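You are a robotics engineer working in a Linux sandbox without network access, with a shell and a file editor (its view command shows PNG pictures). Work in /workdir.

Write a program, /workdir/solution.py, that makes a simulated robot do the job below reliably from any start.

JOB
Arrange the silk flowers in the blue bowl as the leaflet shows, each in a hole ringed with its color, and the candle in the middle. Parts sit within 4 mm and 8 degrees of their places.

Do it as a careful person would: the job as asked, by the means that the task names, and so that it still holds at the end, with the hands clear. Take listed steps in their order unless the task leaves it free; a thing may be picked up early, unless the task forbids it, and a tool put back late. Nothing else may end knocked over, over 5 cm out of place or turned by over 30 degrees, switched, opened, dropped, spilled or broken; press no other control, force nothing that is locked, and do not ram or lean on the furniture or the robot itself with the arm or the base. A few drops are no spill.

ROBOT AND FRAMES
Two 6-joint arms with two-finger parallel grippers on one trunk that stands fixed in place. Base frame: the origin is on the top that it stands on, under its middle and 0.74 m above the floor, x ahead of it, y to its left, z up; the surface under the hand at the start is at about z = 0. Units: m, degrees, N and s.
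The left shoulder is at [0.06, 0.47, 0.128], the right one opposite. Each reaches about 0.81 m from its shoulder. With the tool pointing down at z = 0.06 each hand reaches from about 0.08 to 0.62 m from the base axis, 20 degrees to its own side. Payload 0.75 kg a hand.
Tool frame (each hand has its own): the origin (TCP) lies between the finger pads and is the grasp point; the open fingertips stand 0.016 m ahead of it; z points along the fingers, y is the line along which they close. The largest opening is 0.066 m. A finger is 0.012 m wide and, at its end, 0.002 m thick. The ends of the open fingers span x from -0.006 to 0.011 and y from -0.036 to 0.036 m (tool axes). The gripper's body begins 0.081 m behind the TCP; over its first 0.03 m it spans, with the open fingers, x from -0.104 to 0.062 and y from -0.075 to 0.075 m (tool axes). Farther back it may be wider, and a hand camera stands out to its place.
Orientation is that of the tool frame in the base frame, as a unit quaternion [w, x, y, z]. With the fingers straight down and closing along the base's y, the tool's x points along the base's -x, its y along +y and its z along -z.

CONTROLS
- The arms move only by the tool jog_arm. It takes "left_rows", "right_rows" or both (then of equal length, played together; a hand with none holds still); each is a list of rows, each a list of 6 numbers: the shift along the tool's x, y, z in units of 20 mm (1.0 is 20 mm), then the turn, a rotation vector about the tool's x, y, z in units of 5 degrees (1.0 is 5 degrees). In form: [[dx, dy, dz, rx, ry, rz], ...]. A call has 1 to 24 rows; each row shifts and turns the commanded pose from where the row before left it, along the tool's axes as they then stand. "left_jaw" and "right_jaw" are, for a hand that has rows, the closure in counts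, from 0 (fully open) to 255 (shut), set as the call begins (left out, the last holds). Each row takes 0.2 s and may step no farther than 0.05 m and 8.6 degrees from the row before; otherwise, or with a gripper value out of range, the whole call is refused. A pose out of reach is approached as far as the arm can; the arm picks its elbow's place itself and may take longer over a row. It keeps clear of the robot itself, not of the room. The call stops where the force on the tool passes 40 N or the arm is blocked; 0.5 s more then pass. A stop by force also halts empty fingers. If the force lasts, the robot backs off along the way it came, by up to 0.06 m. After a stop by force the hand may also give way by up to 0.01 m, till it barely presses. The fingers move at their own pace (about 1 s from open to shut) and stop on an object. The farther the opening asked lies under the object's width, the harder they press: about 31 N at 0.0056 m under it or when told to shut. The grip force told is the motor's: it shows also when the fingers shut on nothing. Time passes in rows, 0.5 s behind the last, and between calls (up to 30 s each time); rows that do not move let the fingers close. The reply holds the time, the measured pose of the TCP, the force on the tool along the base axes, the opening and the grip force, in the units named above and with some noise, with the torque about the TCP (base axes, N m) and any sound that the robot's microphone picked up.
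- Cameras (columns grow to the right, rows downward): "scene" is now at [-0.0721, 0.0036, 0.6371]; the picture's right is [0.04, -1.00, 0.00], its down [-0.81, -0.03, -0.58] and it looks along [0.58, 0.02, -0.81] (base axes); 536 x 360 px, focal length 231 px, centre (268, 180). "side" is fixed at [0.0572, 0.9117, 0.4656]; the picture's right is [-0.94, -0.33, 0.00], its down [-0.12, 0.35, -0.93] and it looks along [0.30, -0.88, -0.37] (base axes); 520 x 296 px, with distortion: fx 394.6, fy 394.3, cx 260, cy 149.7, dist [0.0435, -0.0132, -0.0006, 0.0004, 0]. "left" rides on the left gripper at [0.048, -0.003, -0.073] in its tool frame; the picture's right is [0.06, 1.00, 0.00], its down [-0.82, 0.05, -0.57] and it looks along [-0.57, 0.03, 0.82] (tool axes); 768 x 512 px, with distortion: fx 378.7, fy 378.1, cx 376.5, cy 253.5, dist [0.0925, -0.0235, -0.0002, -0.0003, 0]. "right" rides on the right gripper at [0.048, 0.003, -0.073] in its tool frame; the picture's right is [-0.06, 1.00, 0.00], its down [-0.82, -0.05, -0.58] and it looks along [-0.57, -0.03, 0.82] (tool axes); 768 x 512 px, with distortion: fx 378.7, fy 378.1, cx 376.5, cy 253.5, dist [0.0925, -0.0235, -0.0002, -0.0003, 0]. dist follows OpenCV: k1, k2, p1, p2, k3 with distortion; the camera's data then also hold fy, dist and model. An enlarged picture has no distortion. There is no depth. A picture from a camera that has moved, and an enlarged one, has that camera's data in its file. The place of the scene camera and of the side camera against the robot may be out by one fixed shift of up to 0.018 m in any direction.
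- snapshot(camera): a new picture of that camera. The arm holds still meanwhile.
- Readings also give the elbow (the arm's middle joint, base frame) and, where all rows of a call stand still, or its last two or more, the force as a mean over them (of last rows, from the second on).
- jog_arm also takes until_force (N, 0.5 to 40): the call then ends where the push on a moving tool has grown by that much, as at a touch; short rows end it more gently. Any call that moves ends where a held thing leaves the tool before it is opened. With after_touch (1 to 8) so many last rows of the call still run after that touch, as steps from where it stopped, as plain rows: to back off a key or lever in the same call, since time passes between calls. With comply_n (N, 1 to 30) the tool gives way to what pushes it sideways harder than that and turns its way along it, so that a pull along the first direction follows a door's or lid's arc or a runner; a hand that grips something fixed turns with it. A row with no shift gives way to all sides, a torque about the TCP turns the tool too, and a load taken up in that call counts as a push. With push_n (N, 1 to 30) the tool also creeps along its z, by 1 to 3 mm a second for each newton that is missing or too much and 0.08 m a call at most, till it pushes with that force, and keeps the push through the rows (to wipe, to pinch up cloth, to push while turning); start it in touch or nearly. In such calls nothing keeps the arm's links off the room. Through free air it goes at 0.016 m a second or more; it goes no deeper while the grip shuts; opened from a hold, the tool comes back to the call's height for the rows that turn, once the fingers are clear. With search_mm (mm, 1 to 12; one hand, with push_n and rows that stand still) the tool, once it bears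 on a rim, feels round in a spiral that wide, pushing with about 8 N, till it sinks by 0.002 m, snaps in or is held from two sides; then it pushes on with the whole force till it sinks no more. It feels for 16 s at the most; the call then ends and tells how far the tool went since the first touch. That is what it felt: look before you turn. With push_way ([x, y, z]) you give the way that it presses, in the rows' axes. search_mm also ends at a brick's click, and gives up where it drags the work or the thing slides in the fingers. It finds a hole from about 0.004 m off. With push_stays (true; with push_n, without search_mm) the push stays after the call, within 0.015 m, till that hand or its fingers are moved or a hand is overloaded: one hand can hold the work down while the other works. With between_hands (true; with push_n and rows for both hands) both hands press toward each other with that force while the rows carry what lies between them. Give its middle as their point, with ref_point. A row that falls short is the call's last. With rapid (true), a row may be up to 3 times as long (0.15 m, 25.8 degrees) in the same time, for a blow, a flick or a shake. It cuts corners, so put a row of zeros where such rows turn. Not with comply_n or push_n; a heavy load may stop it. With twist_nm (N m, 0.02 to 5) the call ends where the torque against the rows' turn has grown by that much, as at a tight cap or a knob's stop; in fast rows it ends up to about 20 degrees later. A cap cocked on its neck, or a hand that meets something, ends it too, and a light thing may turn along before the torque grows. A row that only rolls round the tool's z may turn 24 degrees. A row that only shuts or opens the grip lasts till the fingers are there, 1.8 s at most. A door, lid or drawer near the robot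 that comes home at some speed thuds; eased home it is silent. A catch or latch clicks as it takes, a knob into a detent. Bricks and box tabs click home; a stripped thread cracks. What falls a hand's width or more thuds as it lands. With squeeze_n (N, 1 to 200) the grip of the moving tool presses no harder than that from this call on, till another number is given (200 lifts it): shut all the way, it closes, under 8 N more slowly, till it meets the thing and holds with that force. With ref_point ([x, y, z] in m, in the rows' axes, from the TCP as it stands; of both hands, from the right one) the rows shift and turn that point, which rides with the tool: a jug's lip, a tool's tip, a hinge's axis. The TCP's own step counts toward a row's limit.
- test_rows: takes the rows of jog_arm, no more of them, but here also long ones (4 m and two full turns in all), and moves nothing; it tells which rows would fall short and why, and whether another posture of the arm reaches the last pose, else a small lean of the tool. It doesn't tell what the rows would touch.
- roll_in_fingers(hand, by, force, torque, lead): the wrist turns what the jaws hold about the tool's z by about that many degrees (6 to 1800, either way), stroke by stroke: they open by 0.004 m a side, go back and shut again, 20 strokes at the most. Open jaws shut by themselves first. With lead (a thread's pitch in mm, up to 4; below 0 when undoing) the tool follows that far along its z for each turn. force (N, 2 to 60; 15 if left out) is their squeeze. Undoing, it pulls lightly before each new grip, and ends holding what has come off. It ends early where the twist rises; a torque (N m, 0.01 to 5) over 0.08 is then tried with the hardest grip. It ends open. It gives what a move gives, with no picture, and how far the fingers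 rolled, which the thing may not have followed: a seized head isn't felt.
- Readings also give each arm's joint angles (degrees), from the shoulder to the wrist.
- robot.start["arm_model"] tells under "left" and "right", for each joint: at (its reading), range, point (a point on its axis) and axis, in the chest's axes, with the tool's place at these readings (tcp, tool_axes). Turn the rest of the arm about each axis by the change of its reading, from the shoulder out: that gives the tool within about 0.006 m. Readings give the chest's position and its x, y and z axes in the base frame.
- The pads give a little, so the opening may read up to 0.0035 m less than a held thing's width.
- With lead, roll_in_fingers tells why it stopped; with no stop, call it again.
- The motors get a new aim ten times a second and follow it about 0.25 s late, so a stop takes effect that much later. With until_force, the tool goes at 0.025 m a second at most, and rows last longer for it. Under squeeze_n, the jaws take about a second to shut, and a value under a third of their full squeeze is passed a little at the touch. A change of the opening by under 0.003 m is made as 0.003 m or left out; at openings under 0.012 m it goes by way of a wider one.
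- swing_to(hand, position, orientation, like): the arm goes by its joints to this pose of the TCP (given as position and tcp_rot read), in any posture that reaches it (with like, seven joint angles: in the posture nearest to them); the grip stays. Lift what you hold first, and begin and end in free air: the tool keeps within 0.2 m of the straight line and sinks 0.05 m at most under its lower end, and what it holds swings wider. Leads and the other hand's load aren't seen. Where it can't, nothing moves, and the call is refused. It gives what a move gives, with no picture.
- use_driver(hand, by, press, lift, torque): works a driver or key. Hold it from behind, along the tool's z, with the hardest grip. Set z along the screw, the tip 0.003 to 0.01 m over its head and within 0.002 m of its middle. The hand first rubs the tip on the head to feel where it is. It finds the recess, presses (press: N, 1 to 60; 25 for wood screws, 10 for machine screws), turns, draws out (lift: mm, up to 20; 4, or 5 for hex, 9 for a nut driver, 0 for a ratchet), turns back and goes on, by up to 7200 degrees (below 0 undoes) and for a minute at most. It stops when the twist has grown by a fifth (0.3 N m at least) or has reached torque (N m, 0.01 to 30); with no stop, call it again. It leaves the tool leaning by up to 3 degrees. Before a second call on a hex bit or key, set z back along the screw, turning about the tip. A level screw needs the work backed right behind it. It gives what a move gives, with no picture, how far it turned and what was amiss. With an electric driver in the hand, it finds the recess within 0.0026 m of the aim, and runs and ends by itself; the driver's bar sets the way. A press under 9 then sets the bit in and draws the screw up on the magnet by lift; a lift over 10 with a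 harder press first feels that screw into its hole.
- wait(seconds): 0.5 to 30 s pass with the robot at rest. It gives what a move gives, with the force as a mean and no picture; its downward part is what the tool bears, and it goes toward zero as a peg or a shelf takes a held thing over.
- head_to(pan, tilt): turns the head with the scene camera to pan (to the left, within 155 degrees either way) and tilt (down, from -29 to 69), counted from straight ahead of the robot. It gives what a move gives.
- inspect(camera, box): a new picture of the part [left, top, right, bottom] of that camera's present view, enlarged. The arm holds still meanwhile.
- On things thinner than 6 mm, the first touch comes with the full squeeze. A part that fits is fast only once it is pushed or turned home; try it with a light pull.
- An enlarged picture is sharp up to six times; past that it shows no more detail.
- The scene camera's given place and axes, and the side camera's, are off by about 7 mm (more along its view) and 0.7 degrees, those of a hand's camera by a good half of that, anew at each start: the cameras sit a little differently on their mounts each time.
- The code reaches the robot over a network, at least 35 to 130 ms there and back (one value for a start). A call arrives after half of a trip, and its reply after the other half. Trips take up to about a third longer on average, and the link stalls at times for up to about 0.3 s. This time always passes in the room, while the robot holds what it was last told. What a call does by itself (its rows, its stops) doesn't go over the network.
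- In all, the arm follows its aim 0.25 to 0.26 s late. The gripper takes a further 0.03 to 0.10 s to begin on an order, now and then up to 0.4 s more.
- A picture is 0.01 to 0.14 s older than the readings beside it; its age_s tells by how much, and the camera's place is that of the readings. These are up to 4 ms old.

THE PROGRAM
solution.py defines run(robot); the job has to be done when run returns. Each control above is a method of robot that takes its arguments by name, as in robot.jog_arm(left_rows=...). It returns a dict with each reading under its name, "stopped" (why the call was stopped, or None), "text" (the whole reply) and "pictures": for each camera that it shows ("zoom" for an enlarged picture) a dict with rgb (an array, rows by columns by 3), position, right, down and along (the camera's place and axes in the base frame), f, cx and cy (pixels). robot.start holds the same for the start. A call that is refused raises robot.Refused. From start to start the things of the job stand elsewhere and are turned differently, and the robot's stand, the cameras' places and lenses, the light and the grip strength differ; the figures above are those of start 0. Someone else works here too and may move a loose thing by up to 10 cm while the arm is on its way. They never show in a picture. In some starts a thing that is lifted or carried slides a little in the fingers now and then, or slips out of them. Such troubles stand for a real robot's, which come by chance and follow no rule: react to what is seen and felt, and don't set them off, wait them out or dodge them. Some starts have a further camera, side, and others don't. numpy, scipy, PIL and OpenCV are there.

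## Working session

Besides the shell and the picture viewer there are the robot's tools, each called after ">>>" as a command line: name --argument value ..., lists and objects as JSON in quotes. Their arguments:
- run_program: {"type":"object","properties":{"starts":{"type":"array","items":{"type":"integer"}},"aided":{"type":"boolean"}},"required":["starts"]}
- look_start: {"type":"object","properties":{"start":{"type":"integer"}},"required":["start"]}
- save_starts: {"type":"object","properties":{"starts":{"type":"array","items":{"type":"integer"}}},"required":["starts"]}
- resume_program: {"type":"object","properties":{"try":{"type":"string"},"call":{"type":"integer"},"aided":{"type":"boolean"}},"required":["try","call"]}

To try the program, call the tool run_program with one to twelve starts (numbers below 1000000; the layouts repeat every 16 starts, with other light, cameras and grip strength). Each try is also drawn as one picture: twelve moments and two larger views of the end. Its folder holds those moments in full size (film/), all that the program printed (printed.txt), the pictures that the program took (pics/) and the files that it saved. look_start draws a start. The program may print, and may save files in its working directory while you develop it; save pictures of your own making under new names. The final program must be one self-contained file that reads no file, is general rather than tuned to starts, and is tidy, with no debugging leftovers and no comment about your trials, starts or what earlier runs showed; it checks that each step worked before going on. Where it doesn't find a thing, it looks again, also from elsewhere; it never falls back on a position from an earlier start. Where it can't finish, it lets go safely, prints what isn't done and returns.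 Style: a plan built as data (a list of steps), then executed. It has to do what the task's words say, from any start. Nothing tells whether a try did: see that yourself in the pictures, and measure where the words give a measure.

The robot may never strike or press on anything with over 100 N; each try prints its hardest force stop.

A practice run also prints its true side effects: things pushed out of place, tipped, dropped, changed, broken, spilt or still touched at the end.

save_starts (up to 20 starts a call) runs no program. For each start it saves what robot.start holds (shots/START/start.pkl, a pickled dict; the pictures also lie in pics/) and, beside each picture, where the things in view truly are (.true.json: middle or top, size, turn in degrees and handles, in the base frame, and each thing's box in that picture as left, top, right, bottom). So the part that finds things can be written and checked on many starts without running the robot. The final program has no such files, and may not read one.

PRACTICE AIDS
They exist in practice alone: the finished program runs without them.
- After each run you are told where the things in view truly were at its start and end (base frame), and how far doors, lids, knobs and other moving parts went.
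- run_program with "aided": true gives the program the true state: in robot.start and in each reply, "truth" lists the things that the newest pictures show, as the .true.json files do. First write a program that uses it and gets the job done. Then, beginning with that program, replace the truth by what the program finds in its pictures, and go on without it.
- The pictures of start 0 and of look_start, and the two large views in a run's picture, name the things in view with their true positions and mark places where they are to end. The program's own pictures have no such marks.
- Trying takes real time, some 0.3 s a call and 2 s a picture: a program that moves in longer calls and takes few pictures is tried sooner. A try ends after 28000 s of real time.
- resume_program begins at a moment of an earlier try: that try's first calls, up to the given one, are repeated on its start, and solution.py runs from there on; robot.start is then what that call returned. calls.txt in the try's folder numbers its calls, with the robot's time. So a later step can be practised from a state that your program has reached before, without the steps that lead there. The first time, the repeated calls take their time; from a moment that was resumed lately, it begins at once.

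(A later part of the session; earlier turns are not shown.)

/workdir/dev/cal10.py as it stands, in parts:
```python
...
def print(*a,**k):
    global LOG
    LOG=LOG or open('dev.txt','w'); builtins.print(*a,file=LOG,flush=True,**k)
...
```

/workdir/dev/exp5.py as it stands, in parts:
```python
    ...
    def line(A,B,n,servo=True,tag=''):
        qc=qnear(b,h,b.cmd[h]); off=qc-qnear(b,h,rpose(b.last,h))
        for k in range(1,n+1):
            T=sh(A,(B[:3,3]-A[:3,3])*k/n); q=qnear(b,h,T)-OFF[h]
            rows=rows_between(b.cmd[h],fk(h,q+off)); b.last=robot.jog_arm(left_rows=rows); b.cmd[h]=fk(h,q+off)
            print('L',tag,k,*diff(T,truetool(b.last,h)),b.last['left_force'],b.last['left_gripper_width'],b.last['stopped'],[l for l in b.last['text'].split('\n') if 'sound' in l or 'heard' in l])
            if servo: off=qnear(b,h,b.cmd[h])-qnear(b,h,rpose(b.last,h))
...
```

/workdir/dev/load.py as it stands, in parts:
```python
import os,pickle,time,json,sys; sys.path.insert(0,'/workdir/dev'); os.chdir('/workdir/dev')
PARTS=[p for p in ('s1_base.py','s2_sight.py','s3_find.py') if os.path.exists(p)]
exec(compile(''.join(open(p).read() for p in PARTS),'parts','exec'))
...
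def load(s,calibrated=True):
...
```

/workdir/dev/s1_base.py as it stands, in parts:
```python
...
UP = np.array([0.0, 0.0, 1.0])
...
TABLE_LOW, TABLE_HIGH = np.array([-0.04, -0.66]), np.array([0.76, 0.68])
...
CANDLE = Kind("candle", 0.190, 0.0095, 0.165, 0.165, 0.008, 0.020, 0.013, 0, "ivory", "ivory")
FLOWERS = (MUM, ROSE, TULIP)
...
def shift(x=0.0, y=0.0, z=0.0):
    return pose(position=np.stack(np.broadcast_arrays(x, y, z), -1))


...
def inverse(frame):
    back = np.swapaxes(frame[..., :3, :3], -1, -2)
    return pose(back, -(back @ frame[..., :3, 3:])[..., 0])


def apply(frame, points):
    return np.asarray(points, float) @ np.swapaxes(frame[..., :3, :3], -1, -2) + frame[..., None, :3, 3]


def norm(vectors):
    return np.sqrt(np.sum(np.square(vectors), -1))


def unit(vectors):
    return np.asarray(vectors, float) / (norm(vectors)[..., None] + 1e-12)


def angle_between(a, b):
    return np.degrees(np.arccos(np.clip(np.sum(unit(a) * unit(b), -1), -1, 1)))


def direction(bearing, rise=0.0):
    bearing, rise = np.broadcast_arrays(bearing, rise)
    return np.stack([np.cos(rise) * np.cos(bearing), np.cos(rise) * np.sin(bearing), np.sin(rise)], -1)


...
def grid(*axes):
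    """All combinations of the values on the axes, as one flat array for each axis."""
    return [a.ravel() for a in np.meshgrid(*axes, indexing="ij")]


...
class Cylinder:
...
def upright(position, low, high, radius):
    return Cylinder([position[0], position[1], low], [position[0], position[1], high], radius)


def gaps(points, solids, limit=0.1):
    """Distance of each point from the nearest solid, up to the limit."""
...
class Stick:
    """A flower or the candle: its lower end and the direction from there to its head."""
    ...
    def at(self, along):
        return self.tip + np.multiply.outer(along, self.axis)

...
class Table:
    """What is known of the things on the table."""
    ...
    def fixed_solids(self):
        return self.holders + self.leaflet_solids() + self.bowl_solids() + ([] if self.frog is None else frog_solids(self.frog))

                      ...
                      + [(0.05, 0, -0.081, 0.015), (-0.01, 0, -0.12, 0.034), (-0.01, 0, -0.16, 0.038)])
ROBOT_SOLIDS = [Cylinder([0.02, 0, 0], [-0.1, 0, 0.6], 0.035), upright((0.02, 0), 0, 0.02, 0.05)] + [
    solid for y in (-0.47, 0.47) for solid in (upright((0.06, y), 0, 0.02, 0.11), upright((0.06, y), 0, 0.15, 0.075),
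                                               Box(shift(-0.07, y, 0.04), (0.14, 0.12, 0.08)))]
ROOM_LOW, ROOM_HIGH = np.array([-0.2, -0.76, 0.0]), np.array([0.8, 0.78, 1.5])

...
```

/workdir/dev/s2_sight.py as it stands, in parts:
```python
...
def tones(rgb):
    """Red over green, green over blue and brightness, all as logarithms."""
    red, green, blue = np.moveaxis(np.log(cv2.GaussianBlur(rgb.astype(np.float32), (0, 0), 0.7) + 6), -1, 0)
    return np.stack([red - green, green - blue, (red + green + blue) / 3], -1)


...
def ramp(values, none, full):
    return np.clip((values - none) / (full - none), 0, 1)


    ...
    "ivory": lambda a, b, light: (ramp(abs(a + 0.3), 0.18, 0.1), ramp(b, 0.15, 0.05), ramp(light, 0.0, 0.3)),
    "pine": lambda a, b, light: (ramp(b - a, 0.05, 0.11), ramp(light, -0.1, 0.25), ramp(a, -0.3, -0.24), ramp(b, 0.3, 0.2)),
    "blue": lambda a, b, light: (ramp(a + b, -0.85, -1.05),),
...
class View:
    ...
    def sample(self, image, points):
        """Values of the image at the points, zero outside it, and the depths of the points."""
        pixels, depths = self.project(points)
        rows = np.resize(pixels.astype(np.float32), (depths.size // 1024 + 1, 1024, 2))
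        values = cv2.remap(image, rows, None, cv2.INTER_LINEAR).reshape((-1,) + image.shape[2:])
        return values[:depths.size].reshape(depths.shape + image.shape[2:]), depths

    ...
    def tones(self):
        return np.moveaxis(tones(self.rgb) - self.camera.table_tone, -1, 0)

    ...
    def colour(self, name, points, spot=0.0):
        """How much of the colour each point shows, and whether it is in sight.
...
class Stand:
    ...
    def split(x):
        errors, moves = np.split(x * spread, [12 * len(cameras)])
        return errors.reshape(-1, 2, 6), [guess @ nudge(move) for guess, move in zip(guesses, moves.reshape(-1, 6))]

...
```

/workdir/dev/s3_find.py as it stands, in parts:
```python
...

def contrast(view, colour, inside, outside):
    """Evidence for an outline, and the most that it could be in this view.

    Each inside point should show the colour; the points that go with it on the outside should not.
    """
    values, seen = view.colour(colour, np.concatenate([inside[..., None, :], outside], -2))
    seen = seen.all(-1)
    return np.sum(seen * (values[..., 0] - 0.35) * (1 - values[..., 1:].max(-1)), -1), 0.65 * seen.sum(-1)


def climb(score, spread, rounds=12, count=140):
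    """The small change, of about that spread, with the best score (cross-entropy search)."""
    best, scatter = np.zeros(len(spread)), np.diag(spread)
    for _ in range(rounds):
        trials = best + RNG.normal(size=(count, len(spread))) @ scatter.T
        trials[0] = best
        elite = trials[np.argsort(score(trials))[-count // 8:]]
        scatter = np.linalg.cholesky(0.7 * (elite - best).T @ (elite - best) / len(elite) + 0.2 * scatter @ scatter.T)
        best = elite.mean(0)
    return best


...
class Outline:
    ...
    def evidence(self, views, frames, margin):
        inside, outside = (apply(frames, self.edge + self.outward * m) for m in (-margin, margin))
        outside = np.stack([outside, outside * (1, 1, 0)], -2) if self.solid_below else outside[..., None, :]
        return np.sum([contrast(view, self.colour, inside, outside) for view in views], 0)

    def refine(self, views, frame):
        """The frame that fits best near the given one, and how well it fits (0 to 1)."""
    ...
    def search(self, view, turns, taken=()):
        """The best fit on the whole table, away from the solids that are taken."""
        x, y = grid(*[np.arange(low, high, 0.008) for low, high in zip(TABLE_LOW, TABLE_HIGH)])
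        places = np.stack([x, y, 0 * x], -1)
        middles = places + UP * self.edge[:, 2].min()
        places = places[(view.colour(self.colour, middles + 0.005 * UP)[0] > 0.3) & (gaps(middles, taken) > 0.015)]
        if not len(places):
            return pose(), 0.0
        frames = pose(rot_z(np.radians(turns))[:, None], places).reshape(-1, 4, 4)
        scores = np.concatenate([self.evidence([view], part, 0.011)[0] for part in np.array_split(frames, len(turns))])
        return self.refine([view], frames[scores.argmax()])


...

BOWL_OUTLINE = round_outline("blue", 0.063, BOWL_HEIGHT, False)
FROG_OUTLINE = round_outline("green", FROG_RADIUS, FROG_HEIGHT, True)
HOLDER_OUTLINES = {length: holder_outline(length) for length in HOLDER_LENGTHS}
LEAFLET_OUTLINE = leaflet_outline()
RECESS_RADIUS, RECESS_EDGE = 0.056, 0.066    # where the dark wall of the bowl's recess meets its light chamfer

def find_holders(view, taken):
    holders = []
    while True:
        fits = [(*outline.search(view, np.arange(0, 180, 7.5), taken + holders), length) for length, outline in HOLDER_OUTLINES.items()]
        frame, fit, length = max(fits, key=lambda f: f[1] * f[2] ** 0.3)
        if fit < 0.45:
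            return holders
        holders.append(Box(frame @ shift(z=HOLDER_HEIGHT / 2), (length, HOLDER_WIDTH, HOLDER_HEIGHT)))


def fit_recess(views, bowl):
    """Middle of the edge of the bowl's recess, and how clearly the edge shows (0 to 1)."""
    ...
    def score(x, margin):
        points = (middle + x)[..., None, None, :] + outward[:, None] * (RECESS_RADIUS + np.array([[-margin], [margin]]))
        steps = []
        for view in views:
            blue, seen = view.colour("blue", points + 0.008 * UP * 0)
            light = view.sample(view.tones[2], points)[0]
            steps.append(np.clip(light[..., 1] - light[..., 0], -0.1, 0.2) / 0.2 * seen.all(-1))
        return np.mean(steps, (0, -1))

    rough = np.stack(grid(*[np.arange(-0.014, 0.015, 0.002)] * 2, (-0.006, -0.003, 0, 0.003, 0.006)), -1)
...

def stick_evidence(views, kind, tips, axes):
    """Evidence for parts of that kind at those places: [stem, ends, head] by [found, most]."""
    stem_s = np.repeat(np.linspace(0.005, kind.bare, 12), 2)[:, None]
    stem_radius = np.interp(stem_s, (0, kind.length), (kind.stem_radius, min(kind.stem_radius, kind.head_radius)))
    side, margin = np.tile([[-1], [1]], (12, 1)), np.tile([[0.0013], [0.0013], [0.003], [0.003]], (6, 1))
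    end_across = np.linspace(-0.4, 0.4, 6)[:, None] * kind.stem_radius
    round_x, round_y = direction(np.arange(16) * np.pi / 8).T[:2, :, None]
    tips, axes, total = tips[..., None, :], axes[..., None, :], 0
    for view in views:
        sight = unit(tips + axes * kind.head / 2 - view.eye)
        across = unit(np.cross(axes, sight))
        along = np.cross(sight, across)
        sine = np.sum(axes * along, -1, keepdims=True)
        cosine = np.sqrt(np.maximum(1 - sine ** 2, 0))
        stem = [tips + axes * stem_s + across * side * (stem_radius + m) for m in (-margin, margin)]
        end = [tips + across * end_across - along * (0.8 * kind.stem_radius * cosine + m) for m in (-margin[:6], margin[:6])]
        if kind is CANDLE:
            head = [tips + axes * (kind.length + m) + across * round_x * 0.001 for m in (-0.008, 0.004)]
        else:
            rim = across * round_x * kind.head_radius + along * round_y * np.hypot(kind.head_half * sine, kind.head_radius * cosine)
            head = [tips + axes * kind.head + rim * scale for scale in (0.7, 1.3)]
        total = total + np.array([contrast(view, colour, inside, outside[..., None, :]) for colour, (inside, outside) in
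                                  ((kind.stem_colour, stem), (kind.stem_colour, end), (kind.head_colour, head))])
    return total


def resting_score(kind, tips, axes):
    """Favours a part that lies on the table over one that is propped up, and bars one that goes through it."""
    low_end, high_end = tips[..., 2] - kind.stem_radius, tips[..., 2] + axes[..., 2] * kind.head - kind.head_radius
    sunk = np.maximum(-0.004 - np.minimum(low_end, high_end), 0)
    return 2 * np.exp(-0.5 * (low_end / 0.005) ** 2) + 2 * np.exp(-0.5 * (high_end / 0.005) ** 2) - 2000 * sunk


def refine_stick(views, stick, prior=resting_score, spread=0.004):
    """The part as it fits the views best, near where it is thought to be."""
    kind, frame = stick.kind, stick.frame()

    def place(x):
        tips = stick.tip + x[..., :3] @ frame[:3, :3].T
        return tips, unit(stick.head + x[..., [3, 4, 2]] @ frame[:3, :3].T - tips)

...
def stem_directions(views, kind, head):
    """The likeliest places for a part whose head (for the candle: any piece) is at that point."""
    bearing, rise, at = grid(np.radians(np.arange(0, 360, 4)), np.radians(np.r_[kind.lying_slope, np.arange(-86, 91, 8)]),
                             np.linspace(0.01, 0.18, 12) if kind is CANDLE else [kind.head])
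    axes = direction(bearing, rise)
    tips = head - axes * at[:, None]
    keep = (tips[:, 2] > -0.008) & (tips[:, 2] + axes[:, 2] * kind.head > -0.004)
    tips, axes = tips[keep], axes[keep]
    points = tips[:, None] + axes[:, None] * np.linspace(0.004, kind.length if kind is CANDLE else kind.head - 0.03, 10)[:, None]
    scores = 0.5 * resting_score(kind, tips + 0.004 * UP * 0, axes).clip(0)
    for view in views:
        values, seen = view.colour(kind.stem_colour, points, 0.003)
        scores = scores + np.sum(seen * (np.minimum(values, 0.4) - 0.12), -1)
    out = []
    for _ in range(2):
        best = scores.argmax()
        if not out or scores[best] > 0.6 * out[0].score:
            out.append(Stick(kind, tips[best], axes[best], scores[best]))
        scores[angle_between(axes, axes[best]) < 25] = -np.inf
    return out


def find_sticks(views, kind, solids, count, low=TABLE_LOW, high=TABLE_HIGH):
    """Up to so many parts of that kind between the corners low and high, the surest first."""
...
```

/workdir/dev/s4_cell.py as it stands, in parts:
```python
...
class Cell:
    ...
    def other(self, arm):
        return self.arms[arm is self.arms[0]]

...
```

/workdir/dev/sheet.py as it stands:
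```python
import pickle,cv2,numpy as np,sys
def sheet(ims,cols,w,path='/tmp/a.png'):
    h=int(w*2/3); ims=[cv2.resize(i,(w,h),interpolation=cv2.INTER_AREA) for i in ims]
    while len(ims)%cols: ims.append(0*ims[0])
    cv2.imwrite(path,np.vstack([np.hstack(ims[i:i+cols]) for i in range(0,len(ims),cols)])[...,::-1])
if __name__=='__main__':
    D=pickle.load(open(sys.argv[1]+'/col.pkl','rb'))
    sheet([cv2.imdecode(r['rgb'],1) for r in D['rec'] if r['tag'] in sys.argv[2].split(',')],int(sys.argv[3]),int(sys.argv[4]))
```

View /tmp/a.png

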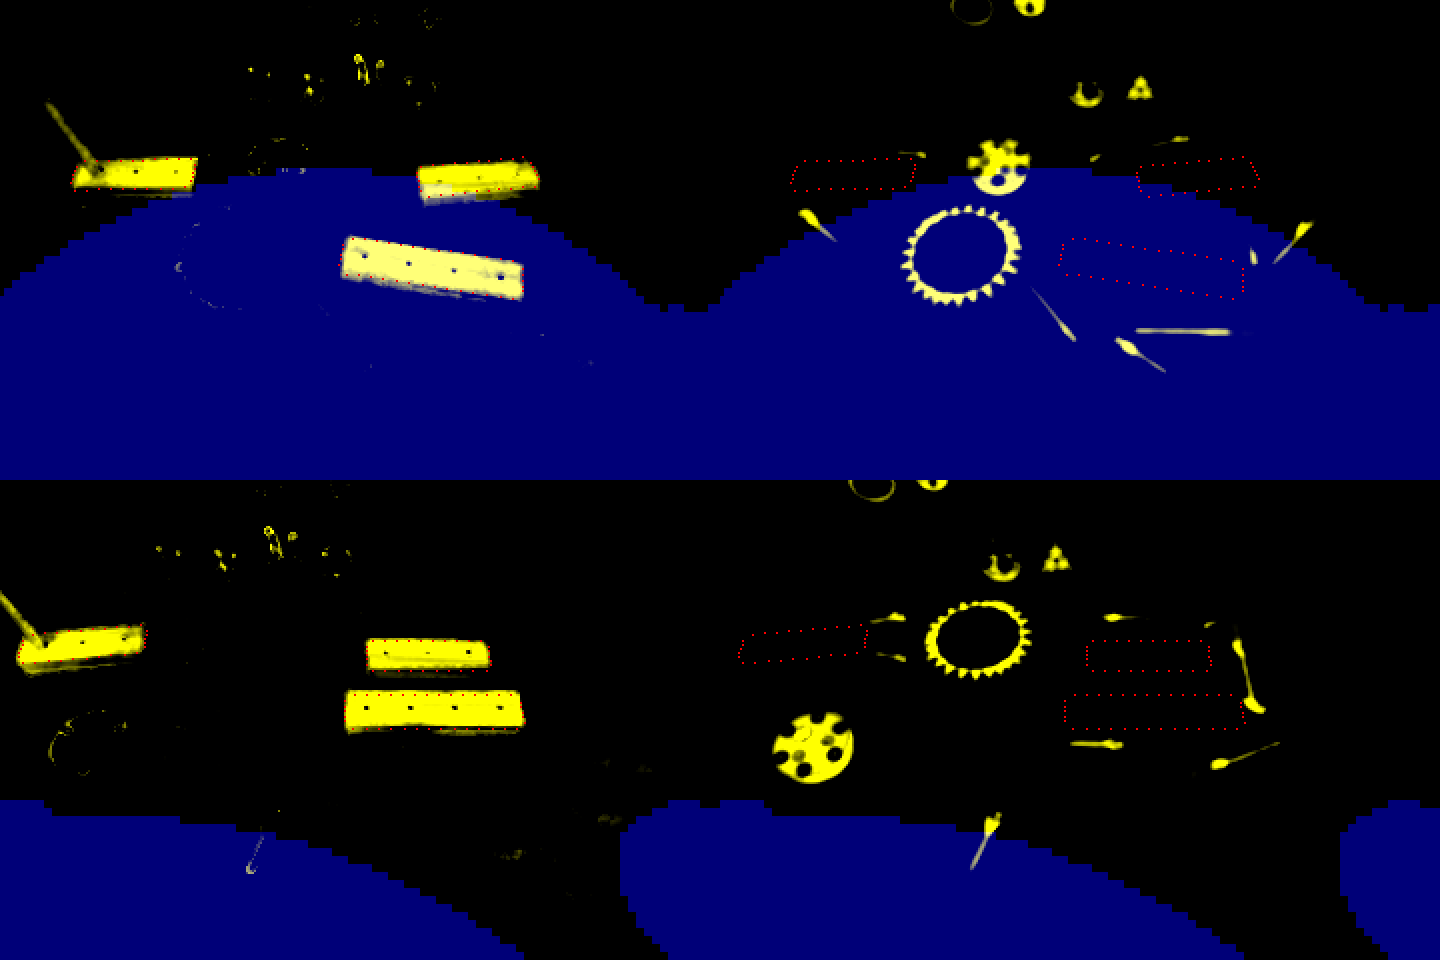

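```bash
cd /workdir/dev; python3 - <<'E'
s=open('s1_base.py').read()
s=s.replace('''ROBOT_SOLIDS = [Cylinder([0.02, 0, 0], [-0.1, 0, 0.6], 0.035), upright((0.02, 0), 0, 0.02, 0.05)] + [''','''ROBOT_SOLIDS = [Cylinder([0.02, 0, 0], [-0.06, 0, 0.3], 0.032), upright((0.02, 0), 0, 0.025, 0.052)] + [''')
s=s.replace('''ROOM_LOW,''','''HEAD_SOLID = Cylinder([-0.06, 0, 0.3], [-0.13, 0, 0.7], 0.07)
ROOM_LOW,''',1)
open('s1_base.py','w').write(s)
s=open('s3_find.py').read()
s=s.replace("values[..., 1:].max(-1)","values[..., 1:].min(-1)").replace("the points that go with it on the outside should not.","of the points that go with it on the outside, one should not.")
open('s3_find.py','w').write(s)
E
cat > /tmp/t.py <<'E'
exec(open('/workdir/dev/load.py').read())
for s in range(16):
    D,V,tb,c=load(s); t0=time.time(); v=V[0]
    f,q=BOWL_OUTLINE.search(v,[0]); line=f"{s} bowl {(f[:2,3]-tb.bowl)*1000} {q:.2f}"; T=Table(bowl=f[:2,3])
    m,q=fit_recess([x for x in V if x.tag=='bowl'],f[:2,3]); line+=f" rec {(m-np.r_[tb.bowl,RECESS_EDGE])*1000} {q:.2f}"
    f,q=FROG_OUTLINE.search(v,[0],[upright(T.bowl,0,0.1,0.1)]); line+=f" frog {(f[:2,3]-D['frog'][:2,3])*1000} {q:.2f}"
    f,q=LEAFLET_OUTLINE.search(v,np.arange(-40,41,4),ROBOT_SOLIDS); T.leaflet=f
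    if tb.leaflet is not None: e=inverse(tb.leaflet)@f; line+=f" leaf {e[:2,3]*1000} {np.degrees(e[1,0]):.1f} {q:.2f}"
    H=find_holders(v,T.fixed_solids()); line+=f' H{len(H)}'
    for h in tb.holders:
        k=min(H,key=lambda k:norm(k.middle-h.middle)); e=inverse(h.frame)@k.frame; line+=f" [{e[0,3]*1000:.0f} {e[1,3]*1000:.0f} {np.degrees(e[1,0]):.0f} {'' if abs(k.half[0]-h.half[0])<.003 else 'LEN'}{HOLDER_OUTLINES[round(2*k.half[0],3)].refine([v],shift(z=-0.0175)@k.frame)[1]:.2f}]"
    print(line.replace('  ',' '))
E
python3 /tmp/t.py
```

```text
0 bowl [9.1 3.1] 0.79 rec [9.4 5.6 5.6] 1.00 frog [-7.1 -8. ] 0.42 leaf [7.2 2.1] 0.5 0.94 H3 [-0 8 -0 0.99] [-1 6 -0 0.87] [-5 2 -0 0.76]
1 bowl [ 3.9 -1. ] 0.83 rec [ 2.5 -0.7 4. ] 0.90 frog [-15.5 -2.6] 0.40 leaf [ 2.9 -5. ] -0.7 0.99 H3 [1 2 1 0.94] [0 -4 2 0.79] [3 6 1 0.72]
2 bowl [ 8.1 -2.6] 0.84 rec [ 5.9 -1.1 7.5] 0.93 frog [-9.5 -4.6] 0.40 leaf [11.7 -4.4] -0.2 0.98 H3 [3 4 1 0.98] [3 3 2 0.85] [0 10 -1 0.83]
3 bowl [-0.8 0.1] 0.88 rec [-1.9 0.4 5.8] 1.00 frog [-7.3 -3.9] 0.36 leaf [ 2.1 -0.4] -0.4 0.85 H3 [-1 -4 1 0.82] [-2 -5 0 0.69] [-5 2 1 0.71]
4 bowl [ 2.5 -2.2] 0.85 rec [-2.2 -2.7 5.7] 1.00 frog [-7.1 -4.8] 0.41 leaf [ 4.5 -3. ] -0.7 1.00 H3 [-0 -3 1 0.95] [0 -5 3 0.75] [1 1 1 0.82]
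5 bowl [ 3.7 -3.6] 0.81 rec [6.3 2.9 0.3] 1.00 frog [-4.7 -6.4] 0.45 leaf [ 1.1 -2.4] -0.2 0.96 H3 [-1 -5 2 0.62] [0 -2 1 0.92] [1 1 2 0.67]
6 bowl [7.3 0.2] 0.88 rec [1.5 0.1 5.6] 1.00 frog [-6.5 -4. ] 0.41 leaf [9.2 0.4] 0.2 0.79 H3 [1 7 -0 1.00] [0 8 -1 0.90] [-0 6 -3 0.88]
7 bowl [-1.8 0.4] 0.74 rec [-4.9 -0.1 3.5] 1.00 frog [ 0.1 -1.2] 0.46 leaf [-5.9 0.1] 0.3 1.00 H3 [1 -6 -0 0.78] [-1 -7 0 0.68] [-5 -7 1 0.48]
8 bowl [ 6. -2.5] 0.89 rec [ 1.7 -3.  5.3] 1.00 frog [-5.6 -5.8] 0.39 leaf [ 9.9 -5. ] 0.0 1.00 H3 [5 4 1 1.00] [5 3 1 0.86] [-1 6 1 0.76]
9 bowl [-1.7 -3.2] 0.83 rec [-3.8 -3.3 3.9] 0.98 frog [-4.3 -4.7] 0.40 leaf [-2.9 -7. ] -1.1 1.00 H3 [1 -9 1 0.99] [2 -11 2 0.85] [2 2 -2 0.85]
10 bowl [ 1.7 -0. ] 0.88 rec [-2.5 -0.5 7.3] 1.00 frog [-0.4 -0.4] 0.50 leaf [0.8 1.3] 0.1 0.97 H3 [-1 -2 -0 0.65] [2 -0 -2 0.54] [-2 -2 1 0.69]
11 bowl [ 4.5 -2.4] 0.77 rec [-3.4 -4.7 5.6] 1.00 frog [-4.8 -3.9] 0.40 leaf [ 1. -3.5] -0.4 0.78 H3 [0 -4 1 0.89] [1 -3 1 0.97] [-2 4 -1 0.81]
12 bowl [ 1.8 -1.4] 0.89 rec [ 0.7 -1.8 0. ] 0.96 frog [-0.9 -1.2] 0.49 H4 [-3 -0 0 0.52] [1 2 -1 0.84] [-3 -4 -0 0.87]
13 bowl [-1.1 0.2] 0.80 rec [-3.7 -0.7 4.6] 1.00 frog [-8.3 -4.5] 0.36 leaf [-2.5 0.6] -0.2 0.82 H3 [-3 -4 -0 0.80] [-2 -5 1 0.59] [-2 -4 0 0.78]
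14 bowl [ 5. -2.8] 0.85 rec [ 3.3 -0.6 4.6] 1.00 frog [ 0.2 -0.3] 0.63 leaf [ 6.1 -6.2] -0.6 0.99 H3 [2 -0 0 0.95] [4 -1 1 0.87] [4 5 2 0.78]
15 bowl [4.5 2.2] 0.88 rec [2.3 1.5 6.4] 1.00 frog [-0.4 -0.6] 0.56 leaf [5.9 2.6] 0.0 1.00 H3 [-6 2 -0 0.77] [-3 1 -1 0.86] [-3 1 -0 0.95]
```

```bash
cd /workdir/dev; python3 - <<'E'
s=open('s2_sight.py').read()
s=s.replace('''(ramp(b - a, 0.05, 0.11), ramp(light, -0.1, 0.25), ramp(a, -0.3, -0.24), ramp(b, 0.3, 0.2)),''','''(ramp(b - a + light / 4, 0.07, 0.14), ramp(a, -0.28, -0.22), ramp(abs(b - 0.04), 0.2, 0.14)),''')
open('s2_sight.py','w').write(s)
E
cat > /tmp/t.py <<'E'
exec(open('/workdir/dev/load.py').read())
for s in range(16):
    D,V,tb,c=load(s); t0=time.time(); v=V[0]
    f,q=BOWL_OUTLINE.search(v,[0]); T=Table(bowl=f[:2,3]); line=f"{s}"
    W=[x for x in V if x.tag in('bowl',)]
    for RECESS_RADIUS in (0.056,0.057,0.058,0.059):
        m,q=fit_recess(W,f[:2,3]); line+=f" {(m[2])*1000:.1f} {q:.2f}"
    T.leaflet,q=LEAFLET_OUTLINE.search(v,np.arange(-40,41,4),ROBOT_SOLIDS)
    H=find_holders(v,T.fixed_solids()); line+=f' H{len(H)}'
    for k in H:
        h=min(tb.holders,key=lambda h:norm(k.middle-h.middle)); e=inverse(h.frame)@k.frame; line+=f" [{e[0,3]*1000:.0f} {e[1,3]*1000:.0f} {np.degrees(e[1,0]):.0f} {'' if abs(k.half[0]-h.half[0])<.003 else 'LEN'}{HOLDER_OUTLINES[round(2*k.half[0],3)].refine([v],shift(z=-0.0175)@k.frame)[1]:.2f}]"
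    print(line.replace('  ',' '), round(HOLDER_OUTLINES[0.204].search(v,np.arange(0,180,7.5),T.fixed_solids()+H)[1],2))
# radial brightness profile of the bowl, seen from near above
for s in (3,4,10):
    D,V,tb,c=load(s); RECESS_RADIUS=0.056; W=[x for x in V if x.tag=='bowl']; m,q=fit_recess(W,tb.bowl)
    for z in (0.066,0.071):
        r=np.arange(0.052,0.066,0.001); P=np.r_[m[:2],z]+direction(np.arange(60)*np.pi/30)[:,None]*r[:,None]
        print(s,z,(W[0].eye-m)*1000,(W[0].sample(W[0].tones[2],P)[0].mean(0)*100).round())
E
python3 /tmp/t.py
```

```text
0 71.6 1.00 69.0 1.00 65.7 0.99 61.9 0.96 H3 [-1 8 -0 0.99] [-0 7 1 1.00] [-4 1 -4 0.92] 0.13
1 70.0 0.90 68.9 0.97 66.4 0.92 65.2 0.90 H3 [2 2 1 1.00] [2 -3 3 0.98] [1 6 0 0.84] -0.0
2 73.5 0.93 69.9 0.94 66.5 0.93 60.7 0.85 H4 [6 4 2 0.98] [3 4 2 0.97] [-0 10 -3 0.93] [-37 -58 53 0.46] 0.09
3 71.7 1.00 69.4 1.00 65.8 0.98 66.8 0.90 H3 [-1 -3 1 0.99] [-2 -5 0 0.95] [-5 1 -2 0.90] 0.28
4 71.8 1.00 68.7 1.00 64.7 0.98 64.7 0.90 H4 [-0 -2 1 1.00] [1 -3 2 0.97] [0 3 -1 0.85] [-18 55 -47 LEN0.46] -0.03
5 66.4 1.00 62.8 1.00 59.9 1.00 55.5 0.84 H3 [0 -1 1 1.00] [2 1 0 0.89] [-2 -3 1 0.87] 0.08
6 71.6 1.00 67.7 1.00 65.3 1.00 61.2 0.99 H5 [2 8 -0 1.00] [2 9 1 0.97] [-1 9 -2 0.94] [-69 -53 -52 0.55] [38 9 0 LEN0.58] 0.15
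7 69.5 1.00 67.3 1.00 63.2 0.99 63.3 0.91 H3 [-1 -5 0 1.00] [-3 -8 1 0.83] [-0 -7 -1 0.87] 0.42
8 71.2 1.00 68.4 1.00 67.2 0.94 64.4 0.80 H3 [5 4 0 1.00] [5 4 1 1.00] [-3 8 0 0.84] 0.16
9 69.9 0.98 67.2 0.97 64.7 0.95 61.5 0.87 H4 [3 -8 2 1.00] [3 -10 3 0.98] [0 3 -3 0.92] [36 -10 1 LEN0.52] 0.05
10 73.4 1.00 71.3 1.00 67.3 0.99 66.4 0.84 H4 [-0 -1 1 0.88] [-0 -1 1 0.90] [-2 -1 -2 0.87] [-53 51 -45 LEN0.50] 0.01
11 71.6 1.00 68.5 1.00 64.9 1.00 60.8 1.00 H3 [3 -2 1 1.00] [1 -3 2 0.98] [-2 4 -1 0.92] 0.04
12 66.0 0.96 64.9 1.00 62.0 0.93 60.9 0.83 H3 [1 4 -0 1.00] [-1 3 1 0.98] [-4 -2 -2 0.96] 0.08
13 70.4 1.00 68.0 1.00 65.8 0.98 63.5 0.78 H3 [-1 -4 -0 0.94] [-3 -3 -1 0.93] [-2 -4 1 0.86] 0.11
14 70.9 1.00 68.2 1.00 64.5 1.00 60.8 1.00 H3 [3 1 1 1.00] [5 0 2 1.00] [3 5 -1 0.95] 0.06
15 72.1 1.00 68.8 1.00 64.3 1.00 59.6 1.00 H3 [-3 2 -0 1.00] [-2 2 -0 0.98] [-8 2 -2 0.90] 0.15
3 0.066 [ 37.1  85.5 246.8] [-3. -2. -0.  4. 14. 23. 33. 44. 57. 61. 59. 54. 47. 39. 31.]
3 0.071 [ 37.1  85.5 246.8] [ 4.  5.  6.  7. 21. 46. 55. 59. 64. 65. 59. 50. 37. 23. 11.]
4 0.066 [ 32.6  81.8 253.4] [-11. -10.  -9.  -5.   4.  16.  27.  42.  52.  54.  52.  47.  39.  30.  22.]
4 0.071 [ 32.6  81.8 253.4] [-4. -4. -3. -1. 14. 41. 48. 50. 54. 56. 52. 42. 28. 14.  3.]
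10 0.066 [-41.6 104.7 235.1] [-41. -41. -39. -29. -13.  -1.   9.  18.  26.  30.  28.  22.  15.   9.   3.]
10 0.071 [-41.6 104.7 235.1] [-31. -31. -31. -29. -16.  12.  29.  36.  39.  37.  28.  15.   2.  -6. -13.]
```

```bash
cd /workdir/dev; python3 - <<'E'
s=open('s3_find.py').read()
s=s.replace("fit < 0.45","fit < 0.65").replace("(gaps(middles, taken) > 0.015)","(gaps(middles, taken) > 0.025)").replace("RECESS_RADIUS, RECESS_EDGE = 0.056, 0.066","RECESS_RADIUS = 0.0563").replace("RECESS_EDGE","BOWL_HEIGHT")
s=s.replace('''        steps = []
        for view in views:
            blue, seen = view.colour("blue", points + 0.008 * UP * 0)
            light = view.sample(view.tones[2], points)[0]
            steps.append(np.clip(light[..., 1] - light[..., 0], -0.1, 0.2) / 0.2 * seen.all(-1))
        return np.mean(steps, (0, -1))
''','''        lights = np.array([view.sample(view.tones[2], points)[0] for view in views])
        return np.clip((lights[..., 1] - lights[..., 0]) / 0.3, -0.5, 1).mean((0, -1))
''').replace("tips + 0.004 * UP * 0","tips")
open('s3_find.py','w').write(s)
E
cat > tsticks.py <<'E'
exec(open('/workdir/dev/load.py').read())
np.set_printoptions(precision=2)
def match(D,st):
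    c=st.at(st.kind.length/2); t=min([t for t in D['truth'] if st.kind.name.split()[-1] in t['name']],key=lambda t:norm(t['centre']-c))
    return t,(c-t['centre'])*1000,np.degrees(np.arccos(st.axis[2]))-t['tilt']
if __name__=='__main__':
  tags=sys.argv[1].split(','); OUT={}
  for s in map(int,sys.argv[2:]):
    D,V,tb,c=load(s); V=[v for v in V if v.tag in tags]; t0=time.time()
    if tb.leaflet is None: tb.leaflet=LEAFLET_OUTLINE.search(load(s)[1][0],np.arange(-40,41,4),ROBOT_SOLIDS)[0]
    for v in V: v.blockers+=tb.fixed_solids()
    line=f'{s}'; OUT[s]=[]
    for k in FLOWERS+(CANDLE,):
        F=find_sticks(V,k,tb.fixed_solids()+ROBOT_SOLIDS,1 if k is CANDLE else 3); line+=f' |{k.name[0]}{len(F)}'; ids=set(); OUT[s]+=[(k.name,f.tip,f.axis) for f in F]
        for st in F:
            t,e,dt=match(D,st); bad=norm(e)>12 or abs(dt)>6 or id(t) in ids; ids.add(id(t))
            line+=f" {norm(e):.0f}mm/{st.score:.0f}" + (f"!!{e.round()} dt{dt:.0f} fit{st.fit} at{st.head}" if bad else f"/{st.fit.min():.1f}")
    print(line,f'{time.time()-t0:.0f}s',flush=True)
    pickle.dump(OUT[s],open(f'../data/sticks{s}.pkl','wb'))
E
(python3 tsticks.py tile,survey 0 1 2 3 4 5 6 7 > /tmp/o1 2>&1 &  python3 tsticks.py tile,survey 8 9 10 11 12 13 14 15 > /tmp/o2 2>&1; wait); cat /tmp/o1 /tmp/o2
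```

```text
0 |w3 7mm/98/0.4 7mm/75/0.1 184mm/45!![ -96. -116.  106.] dt-29 fit[0.43 0.88 0.41] at[0.32 0.2  0.15] |r3 11mm/80/0.7 11mm/66/0.4 9mm/56/0.4 |y3 7mm/87/0.5 12mm/79/0.5 18mm/59!![12.  6. 12.] dt8 fit[0.86 0.   0.97] at[ 0.5  -0.29  0.02] |c0 7s
1 |w3 8mm/148/0.7 5mm/77/0.9 6mm/50/0.6 |r3 5mm/90/0.8 3mm/65/0.9 28mm/58!![27. -7.  1.] dt3 fit[ 0.55 -0.03  0.91] at[ 0.14 -0.04  0.02] |y3 3mm/92/0.7 5mm/76/-0.1 3mm/58/0.9 |c0 6s
2 |w3 9mm/91/0.6 8mm/57/0.2 4mm/40/0.3 |r3 8mm/75/0.3 4mm/74/0.7 9mm/54/0.5 |y3 7mm/72/0.3 7mm/63/0.4 6mm/50/0.9 |c1 245mm/35!![-149. -193.  -21.] dt40 fit[0.27 0.2  0.26] at[0.24 0.18 0.13] 7s
3 |w3 7mm/94/0.9 4mm/73/0.7 3mm/71/0.3 |r3 4mm/79/0.3 3mm/48/0.1 2mm/48/0.2 |y3 6mm/94/0.8 3mm/65/0.4 4mm/52/-0.0 |c1 328mm/32!![-159. -287.   -8.] dt30 fit[0.35 0.   0.66] at[0.18 0.19 0.15] 7s
4 |w3 5mm/101/0.6 8mm/69/0.1 3mm/52/0.5 |r3 8mm/83/0.8 6mm/78/0.8 3mm/75/0.5 |y3 3mm/75/0.8 2mm/60/0.9 3mm/56/0.8 |c1 107mm/45!![ -9. -81. -70.] dt87 fit[0.32 0.   0.89] at[0.41 0.29 0.04] 6s
5 |w2 4mm/68/0.1 7mm/65/0.2 |r3 4mm/72/0.0 5mm/69/0.0 2mm/48/0.2 |y3 8mm/77/0.5 6mm/69/0.2 6mm/55/0.5 |c1 251mm/28!![ 146. -202.  -25.] dt48 fit[0.59 0.   0.41] at[0.5  0.24 0.12] 7s
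6 |w3 9mm/89/0.2 11mm/61/0.3 10mm/27!![8. 4. 4.] dt-9 fit[ 0.3  -0.49  0.77] at[0.54 0.39 0.04] |r3 11mm/93/0.5 12mm/63/0.5 14mm/57!![14. -0. -1.] dt-2 fit[0.95 0.46 0.99] at[ 0.56 -0.07  0.02] |y3 9mm/82/0.1 11mm/62/0.5 16mm/60!![15.  2. -2.] dt1 fit[0.73 0.44 0.9 ] at[ 0.56 -0.21  0.01] |c0 6s
7 |w3 3mm/124/0.6 6mm/122/0.6 4mm/98/0.5 |r3 6mm/79/0.8 3mm/79/0.7 4mm/64/0.4 |y3 2mm/85/0.9 5mm/78/0.6 6mm/59/0.5 |c1 9mm/78/0.0 7s
8 |w3 8mm/139/0.5 5mm/91/0.8 11mm/79/0.5 |r3 7mm/110/0.8 7mm/104/0.9 7mm/102/0.5 |y3 5mm/103/0.8 8mm/90/0.6 7mm/75/0.7 |c1 352mm/76!![-212. -277.   47.] dt145 fit[0.79 0.7  0.55] at[0.33 0.19 0.09] 8s
9 |w3 3mm/87/0.8 7mm/45/0.5 9mm/33/-0.0 |r3 1mm/61/0.6 9mm/47/0.0 10mm/38/0.1 |y3 11mm/65/0.5 1mm/47/0.4 0mm/31/-0.3 |c1 355mm/31!![-227. -272.  -12.] dt34 fit[ 0.5  -0.53  0.67] at[0.18 0.15 0.15] 6s
10 |w3 7mm/131/0.7 6mm/101/0.7 2mm/73/0.4 |r3 3mm/95/0.7 3mm/90/0.9 4mm/54/-0.0 |y3 4mm/94/0.7 6mm/87/0.6 5mm/81/0.5 |c1 447mm/59!![ 139. -416.  -90.] dt89 fit[0.61 0.   1.  ] at[ 0.58 -0.07  0.01] 7s
11 |w3 3mm/103/0.8 8mm/100/0.7 4mm/44/0.7 |r3 6mm/107/0.2 4mm/90/0.7 4mm/83/0.2 |y3 5mm/87/0.8 4mm/83/0.8 4mm/77/-0.4 |c1 400mm/33!![-188. -353.   -5.] dt22 fit[0.25 0.   0.77] at[0.12 0.15 0.16] 7s
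12 |w3 4mm/116/0.7 5mm/89/0.1 15mm/69!![-9. -2. 12.] dt-3 fit[0.79 0.5  0.99] at[0.34 0.05 0.04] |r3 12mm/65/0.4 5mm/56/0.7 1mm/51/0.1 |y3 2mm/77/0.1 6mm/40/0.2 7mm/40/0.2 |c1 511mm/57!![ 145. -483.  -87.] dt90 fit[0.42 0.   1.  ] at[ 0.53 -0.23  0.02] 7s
13 |w3 4mm/128/0.8 5mm/75/0.7 6mm/46/0.8 |r3 6mm/101/0.8 9mm/70/0.4 127mm/42!![-39.  36. 115.] dt-19 fit[0.87 0.92 0.82] at[ 0.09 -0.12  0.15] |y3 3mm/81/0.5 4mm/58!![-2. -2. -3.] dt-6 fit[0.8  0.   0.95] at[ 0.47 -0.45  0.02] 6mm/51/0.4 |c1 263mm/56!![ 137. -204.  -94.] dt90 fit[0.99 0.   1.  ] at[0.5  0.28 0.01] 7s
14 |w3 8mm/137/0.1 3mm/85/0.9 6mm/75/0.2 |r3 5mm/112/0.7 10mm/106/0.6 7mm/99/0.8 |y3 4mm/83/0.8 4mm/69/0.7 41mm/32!![10. -4. 40.] dt32 fit[0.7  0.   0.82] at[ 0.46 -0.05  0.02] |c0 7s
15 |w3 6mm/107/0.8 4mm/65/0.8 6mm/52/0.6 |r3 5mm/126/0.7 5mm/120/0.7 4mm/96/0.7 |y3 4mm/103/0.8 5mm/99/0.8 3mm/65/0.4 |c1 529mm/39!![ 171. -494.  -78.] dt81 fit[ 0.2  -0.01  1.  ] at[ 0.5  -0.06  0.04] 7s
```

```bash
cd /workdir/dev; python3 - <<'E'
s=open('s3_find.py').read()
a=s.index('def contrast('); b=s.index('def climb(')
s=s[:a]+'''def contrast(view, colour, inside, outside, either=False):
    """Evidence for edges of a coloured thing, and the most that it could be in this view.

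    Each edge has some points that should show the colour and some that should not (or either of which should not).
    """
    values, seen = view.colour(colour, np.stack(np.broadcast_arrays(*inside, *outside)))
    clear = 1 - (np.min if either else np.max)(values[len(inside):], 0)
    return np.sum(seen.all(0) * (values[:len(inside)].mean(0) - 0.35) * clear, -1), 0.65 * seen.all(0).sum(-1)


'''+s[b:]
s=s.replace('''        outside = np.stack([outside, outside * (1, 1, 0)], -2) if self.solid_below else outside[..., None, :]
        return np.sum([contrast(view, self.colour, inside, outside) for view in views], 0)
''','''        outside = [outside, outside * (1, 1, 0)] if self.solid_below else [outside]
        return np.sum([contrast(view, self.colour, [inside], outside, either=True) for view in views], 0)
''')
a=s.index('def stick_evidence(')
s=s[:a]+'''def stick_evidence(views, kind, tips, axes):
    """Evidence for parts of that kind at those places: [stem, lower end, head] by [found, most]."""
    stations = np.linspace(0.005, kind.bare, 20)[:, None]
    radius = np.interp(stations, (0, kind.length), (kind.stem_radius, min(kind.stem_radius, kind.head_radius)))
    margin = np.tile([[0.0014], [0.003]], (10, 1))
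    ring_x, ring_y = direction(np.arange(16) * np.pi / 8).T[:2, :, None]
    tips, axes, total = tips[..., None, :], axes[..., None, :], 0
    for view in views:
        sight = unit(tips + axes * kind.head / 2 - view.eye)
        across = unit(np.cross(axes, sight))
        along = np.cross(sight, across)
        sine = np.sum(axes * along, -1, keepdims=True)
        cosine = np.sqrt(np.maximum(1 - sine ** 2, 0))
        stem = [[tips + axes * stations + across * side * (radius + m) for side in (-1, 1)] for m in (-margin, margin)]
        end = tips + across * np.linspace(-0.4, 0.4, 6)[:, None] * kind.stem_radius - along * 0.8 * kind.stem_radius * cosine
        if kind is CANDLE:
            head = [[tips + axes * (kind.length + m) + across * ring_x[:6] * 0.001] for m in (-0.008, 0.004)]
        else:
            rim = across * ring_x * kind.head_radius + along * ring_y * np.hypot(kind.head_half * sine, kind.head_radius * cosine)
            head = [[tips + axes * kind.head + rim * scale] for scale in (0.7, 1.3)]
        total = total + np.array([contrast(view, kind.stem_colour, *stem),
                                  contrast(view, kind.stem_colour, [end + along * margin[:6]], [end - along * margin[:6]]),
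                                  contrast(view, kind.head_colour, *head)])
    return total


def resting_score(kind, tips, axes):
    """Favours a part that lies on the table over one that is propped up, and bars one that goes through it."""
    low_end, high_end = tips[..., 2] - kind.stem_radius, tips[..., 2] + axes[..., 2] * kind.head - kind.head_radius
    sunk = np.maximum(-0.006 - np.minimum(low_end, high_end), 0)
    return sum(2.5 / (1 + (end / 0.006) ** 2) for end in (low_end, high_end)) - 2000 * sunk


def refine_stick(views, stick, prior=resting_score, spread=0.004):
    """The part as it fits the views best, near where it is thought to be."""
    kind, frame = stick.kind, stick.frame()

    def place(x):
        tips = stick.tip + x[..., :3] @ frame[:3, :3].T
        return tips, unit(stick.head + x[..., [3, 4, 2]] @ frame[:3, :3].T - tips)

    def score(x):
        return stick_evidence(views, kind, *place(x))[:, 0].sum(0) + prior(kind, *place(x))

    best = climb(score, np.full(5, spread))
    found, most = stick_evidence(views, kind, *place(best)).T
    return Stick(kind, *place(best), score(best), found / np.maximum(most, (8, 2, 4)))


def views_of(views, points, share=0.3):
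    return [view for view in views if view.colour("green", np.asarray(points))[1].mean() >= share]


def head_spots(views, kind, solids, low, high):
    """Points at which the views agree on a spot of the head's colour, the clearest first."""
    levels = np.r_[kind.head_radius, np.arange(0.034, 0.06 if kind is CANDLE else 0.17, 0.012)]
    points = np.stack(np.meshgrid(*[np.arange(a, b, 0.007) for a, b in zip(low, high)], levels, indexing="ij"), -1)
    votes = 0.1 * (levels == levels[0]) - 2 * points[..., 2]
    for view in views:
        values, seen = view.colour(kind.head_colour, points, 0.4 * kind.head_radius)
        votes += seen * (values - 0.15)
    peaks = (votes == maximum_filter(votes, 5)) & (votes > 0.2)
    spots = points[peaks][np.argsort(-votes[peaks])]
    return spots[gaps(spots, solids) > 0.003]


def sticks_through(views, kind, spot):
    """The likeliest one or two places of a part whose head (of the candle: any piece) is at the spot."""
    bearing, rise, at = grid(np.radians(np.arange(0, 360, 4)), np.radians(np.r_[kind.lying_slope, np.arange(-86, 91, 8)]),
                             np.linspace(0.01, 0.18, 12) if kind is CANDLE else [kind.head])
    axes = direction(bearing, rise)
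    tips = spot - axes * at[:, None]
    keep = (tips[:, 2] > -0.008) & (tips[:, 2] + axes[:, 2] * kind.head > -0.004)
    tips, axes = tips[keep], axes[keep]
    points = tips[:, None] + axes[:, None] * np.linspace(0.004, kind.length if kind is CANDLE else kind.head - 0.03, 10)[:, None]
    scores = 0.3 * resting_score(kind, tips, axes).clip(0)
    for view in views:
        values, seen = view.colour(kind.stem_colour, points, 0.003)
        scores += np.sum(seen * (np.minimum(values, 0.4) - 0.12), -1)
    first = scores.argmax()
    second = np.where(angle_between(axes, axes[first]) > 25, scores, -np.inf).argmax()
    return [Stick(kind, tips[n], axes[n]) for n in (first, second) if n == first or scores[n] > 0.6 * scores[first]]


def candle_in_holders(views, holders):
    """The likeliest place of a candle that stands in one of the holders."""
    tips = np.vstack([apply(h.frame, np.stack(grid(np.arange(-h.half[0], h.half[0], 0.003), (-0.006, 0, 0.006), (0,)), -1))
                      for h in holders]) * (1, 1, 0) + 0.007 * UP
    near = views_of(views, tips + 0.1 * UP, 0.01)
    return Stick(CANDLE, tips[stick_evidence(near, CANDLE, tips, UP + 0 * tips)[:, 0].sum(0).argmax()], UP) if near else None


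def standing_score(kind, tips, axes):
    """Favours a part that stands upright in a holder."""
    return 12 - 0.05 * angle_between(axes, UP) ** 2 - ((tips[..., 2] - 0.007) / 0.003) ** 2


def find_sticks(views, kind, table, count, low=TABLE_LOW, high=TABLE_HIGH):
    """Up to so many loose parts of that kind between the corners low and high, the surest first."""
    solids, found = table.fixed_solids() + ROBOT_SOLIDS, []

    def consider(guesses, prior):
        near = views_of(views, guesses[0].at(np.linspace(0, kind.length, 10)), 0.1)
        if near:
            stick = max((refine_stick(near, guess, prior) for guess in guesses), key=lambda s: s.score)
            balls = stick.balls()
            support = np.minimum(balls[:, 2], gaps(balls[:, :3], solids)) - balls[:, 3]
            placed = any(norm(stick.head - other.head) < 0.02 for other in table.placed())
            if stick.plausible and support.min() < 0.012 and not placed:
                found.append(stick)

    standing = candle_in_holders(views, table.holders) if kind is CANDLE and table.holders else None
    if standing:
        consider([standing], standing_score)
    if not found:
        for spot in head_spots(views, kind, solids, low, high)[:count + 5]:
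            if all(norm(spot - stick.head) > 0.02 for stick in found):
                consider(sticks_through(views, kind, spot), resting_score)
    kept = []
    for stick in sorted(found, key=lambda s: -s.score):
        if all(norm(stick.head - other.head) > 0.025 and norm(stick.tip - other.tip) > 0.008 for other in kept):
            kept.append(stick)
    return kept[:count]
'''
open('s3_find.py','w').write(s)
s=open('tsticks.py').read()
s=s.replace("tb.fixed_solids()+ROBOT_SOLIDS,1 if","tb,1 if").replace("norm(e)>12","norm(e)>15")
s=s.replace('''line+=f" {norm(e):.0f}mm/{st.score:.0f}" + (f"!!{e.round()} dt{dt:.0f} fit{st.fit} at{st.head}" if bad else f"/{st.fit.min():.1f}")''','''line+=f" {norm(e):.0f}" + (f"!!{e.round()} dt{dt:.0f} sc{st.score:.0f} fit{st.fit} at{st.head}" if bad else f"/{st.fit[[0,2]].min():.1f}")''')
open('tsticks.py','w').write(s)
E
(python3 tsticks.py tile,survey 0 1 2 3 4 5 6 7 > /tmp/o1 2>&1 &  python3 tsticks.py tile,survey 8 9 10 11 12 13 14 15 > /tmp/o2 2>&1; wait); cat /tmp/o1 /tmp/o2
```

```text
0 |w3 7/0.6 7/0.6 188!![ -99. -118.  108.] dt-31 sc39 fit[0.24 0.93 0.44] at[0.31 0.2  0.15] |r3 7/0.8 10/0.7 9/0.9 |y3 7/0.9 12/0.9 18!![12.  6. 12.] dt8 sc71 fit[0.85 0.04 0.96] at[ 0.5  -0.29  0.02] |c1 5/0.5 6s
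1 |w3 8/0.9 5/0.9 33!![-15. -30.   1.] dt-2 sc54 fit[0.95 0.   0.65] at[ 0.22 -0.28  0.03] |r3 5/1.0 2/0.9 28!![27. -7.  1.] dt3 sc57 fit[ 0.62 -0.02  0.91] at[ 0.14 -0.05  0.02] |y3 3/0.9 5/0.8 2/0.9 |c1 7/0.8 6s
2 |w3 9/0.9 9/0.5 4/0.4 |r3 5/0.7 8/0.4 8/0.7 |y3 9/0.8 9/0.8 6/0.4 |c1 9/0.9 5s
3 |w3 6/0.9 5/0.7 2/0.9 |r3 4/0.9 1/0.5 3/0.8 |y3 6/0.8 4/0.4 3/0.5 |c1 2/0.5 7s
4 |w3 5/0.8 7/0.7 4/0.5 |r3 3/0.9 6/0.8 8/0.9 |y3 2/0.9 3/0.8 3/0.9 |c1 4/0.6 5s
5 |w2 5/0.7 7/0.7 |r3 4/0.5 5/0.7 2/0.7 |y3 8/0.7 6/0.5 6/0.5 |c1 7/0.9 5s
6 |w3 7/0.8 11/0.7 11!![9. 4. 4.] dt-10 sc26 fit[ 0.31 -0.38  0.75] at[0.54 0.39 0.04] |r3 10/0.7 12/1.0 11/0.7 |y3 9/0.8 12/0.7 13/0.7 |c1 6/0.8 6s
7 |w3 3/0.9 4/0.8 6/0.8 |r3 6/0.9 3/0.8 4/0.5 |y3 2/0.9 6/0.8 7/0.8 |c1 7/0.8 6s
8 |w3 8/0.9 5/0.9 10/0.5 |r3 7/1.0 7/0.9 7/0.9 |y3 4/1.0 8/0.8 7/0.7 |c1 6/0.9 8s
9 |w3 3/0.9 9/0.5 8/0.6 |r3 2/0.7 8/0.5 3/0.3 |y2 9/0.5 5/0.5 |c1 5/0.9 5s
10 |w3 7/0.9 6/0.9 3/0.8 |r3 4/0.9 3/1.0 5/0.6 |y3 5/0.8 4/0.8 5/0.9 |c1 4/0.9 5s
11 |w3 3/0.9 7/0.8 5/0.7 |r3 5/0.8 7/0.8 3/0.9 |y3 6/0.9 5/0.9 2/0.6 |c1 5/0.7 6s
12 |w3 3/0.8 5/0.7 1/0.7 |r3 5/0.5 12/1.0 4/0.9 |y3 3/0.7 5/0.8 26!![-14.   2.  22.] dt19 sc35 fit[ 0.34 -0.54  0.83] at[ 0.64 -0.45  0.02] |c1 4/0.5 6s
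13 |w3 4/0.9 6/0.9 6/0.8 |r3 7/0.9 7/0.8 126!![ 59. 100. -49.] dt86 sc35 fit[0.73 0.02 0.34] at[ 0.32 -0.11  0.02] |y3 4/0.9 2/0.7 7/0.8 |c1 6/0.7 6s
14 |w3 8/0.8 3/0.7 4/0.8 |r3 10/0.9 5/0.8 7/0.8 |y3 4/0.8 4/0.8 8/0.8 |c1 8/0.5 8s
15 |w3 7/0.8 4/0.8 6/0.6 |r3 5/0.8 5/0.9 4/0.8 |y3 5/0.8 4/0.9 3/0.9 |c1 12/0.6 7s
```

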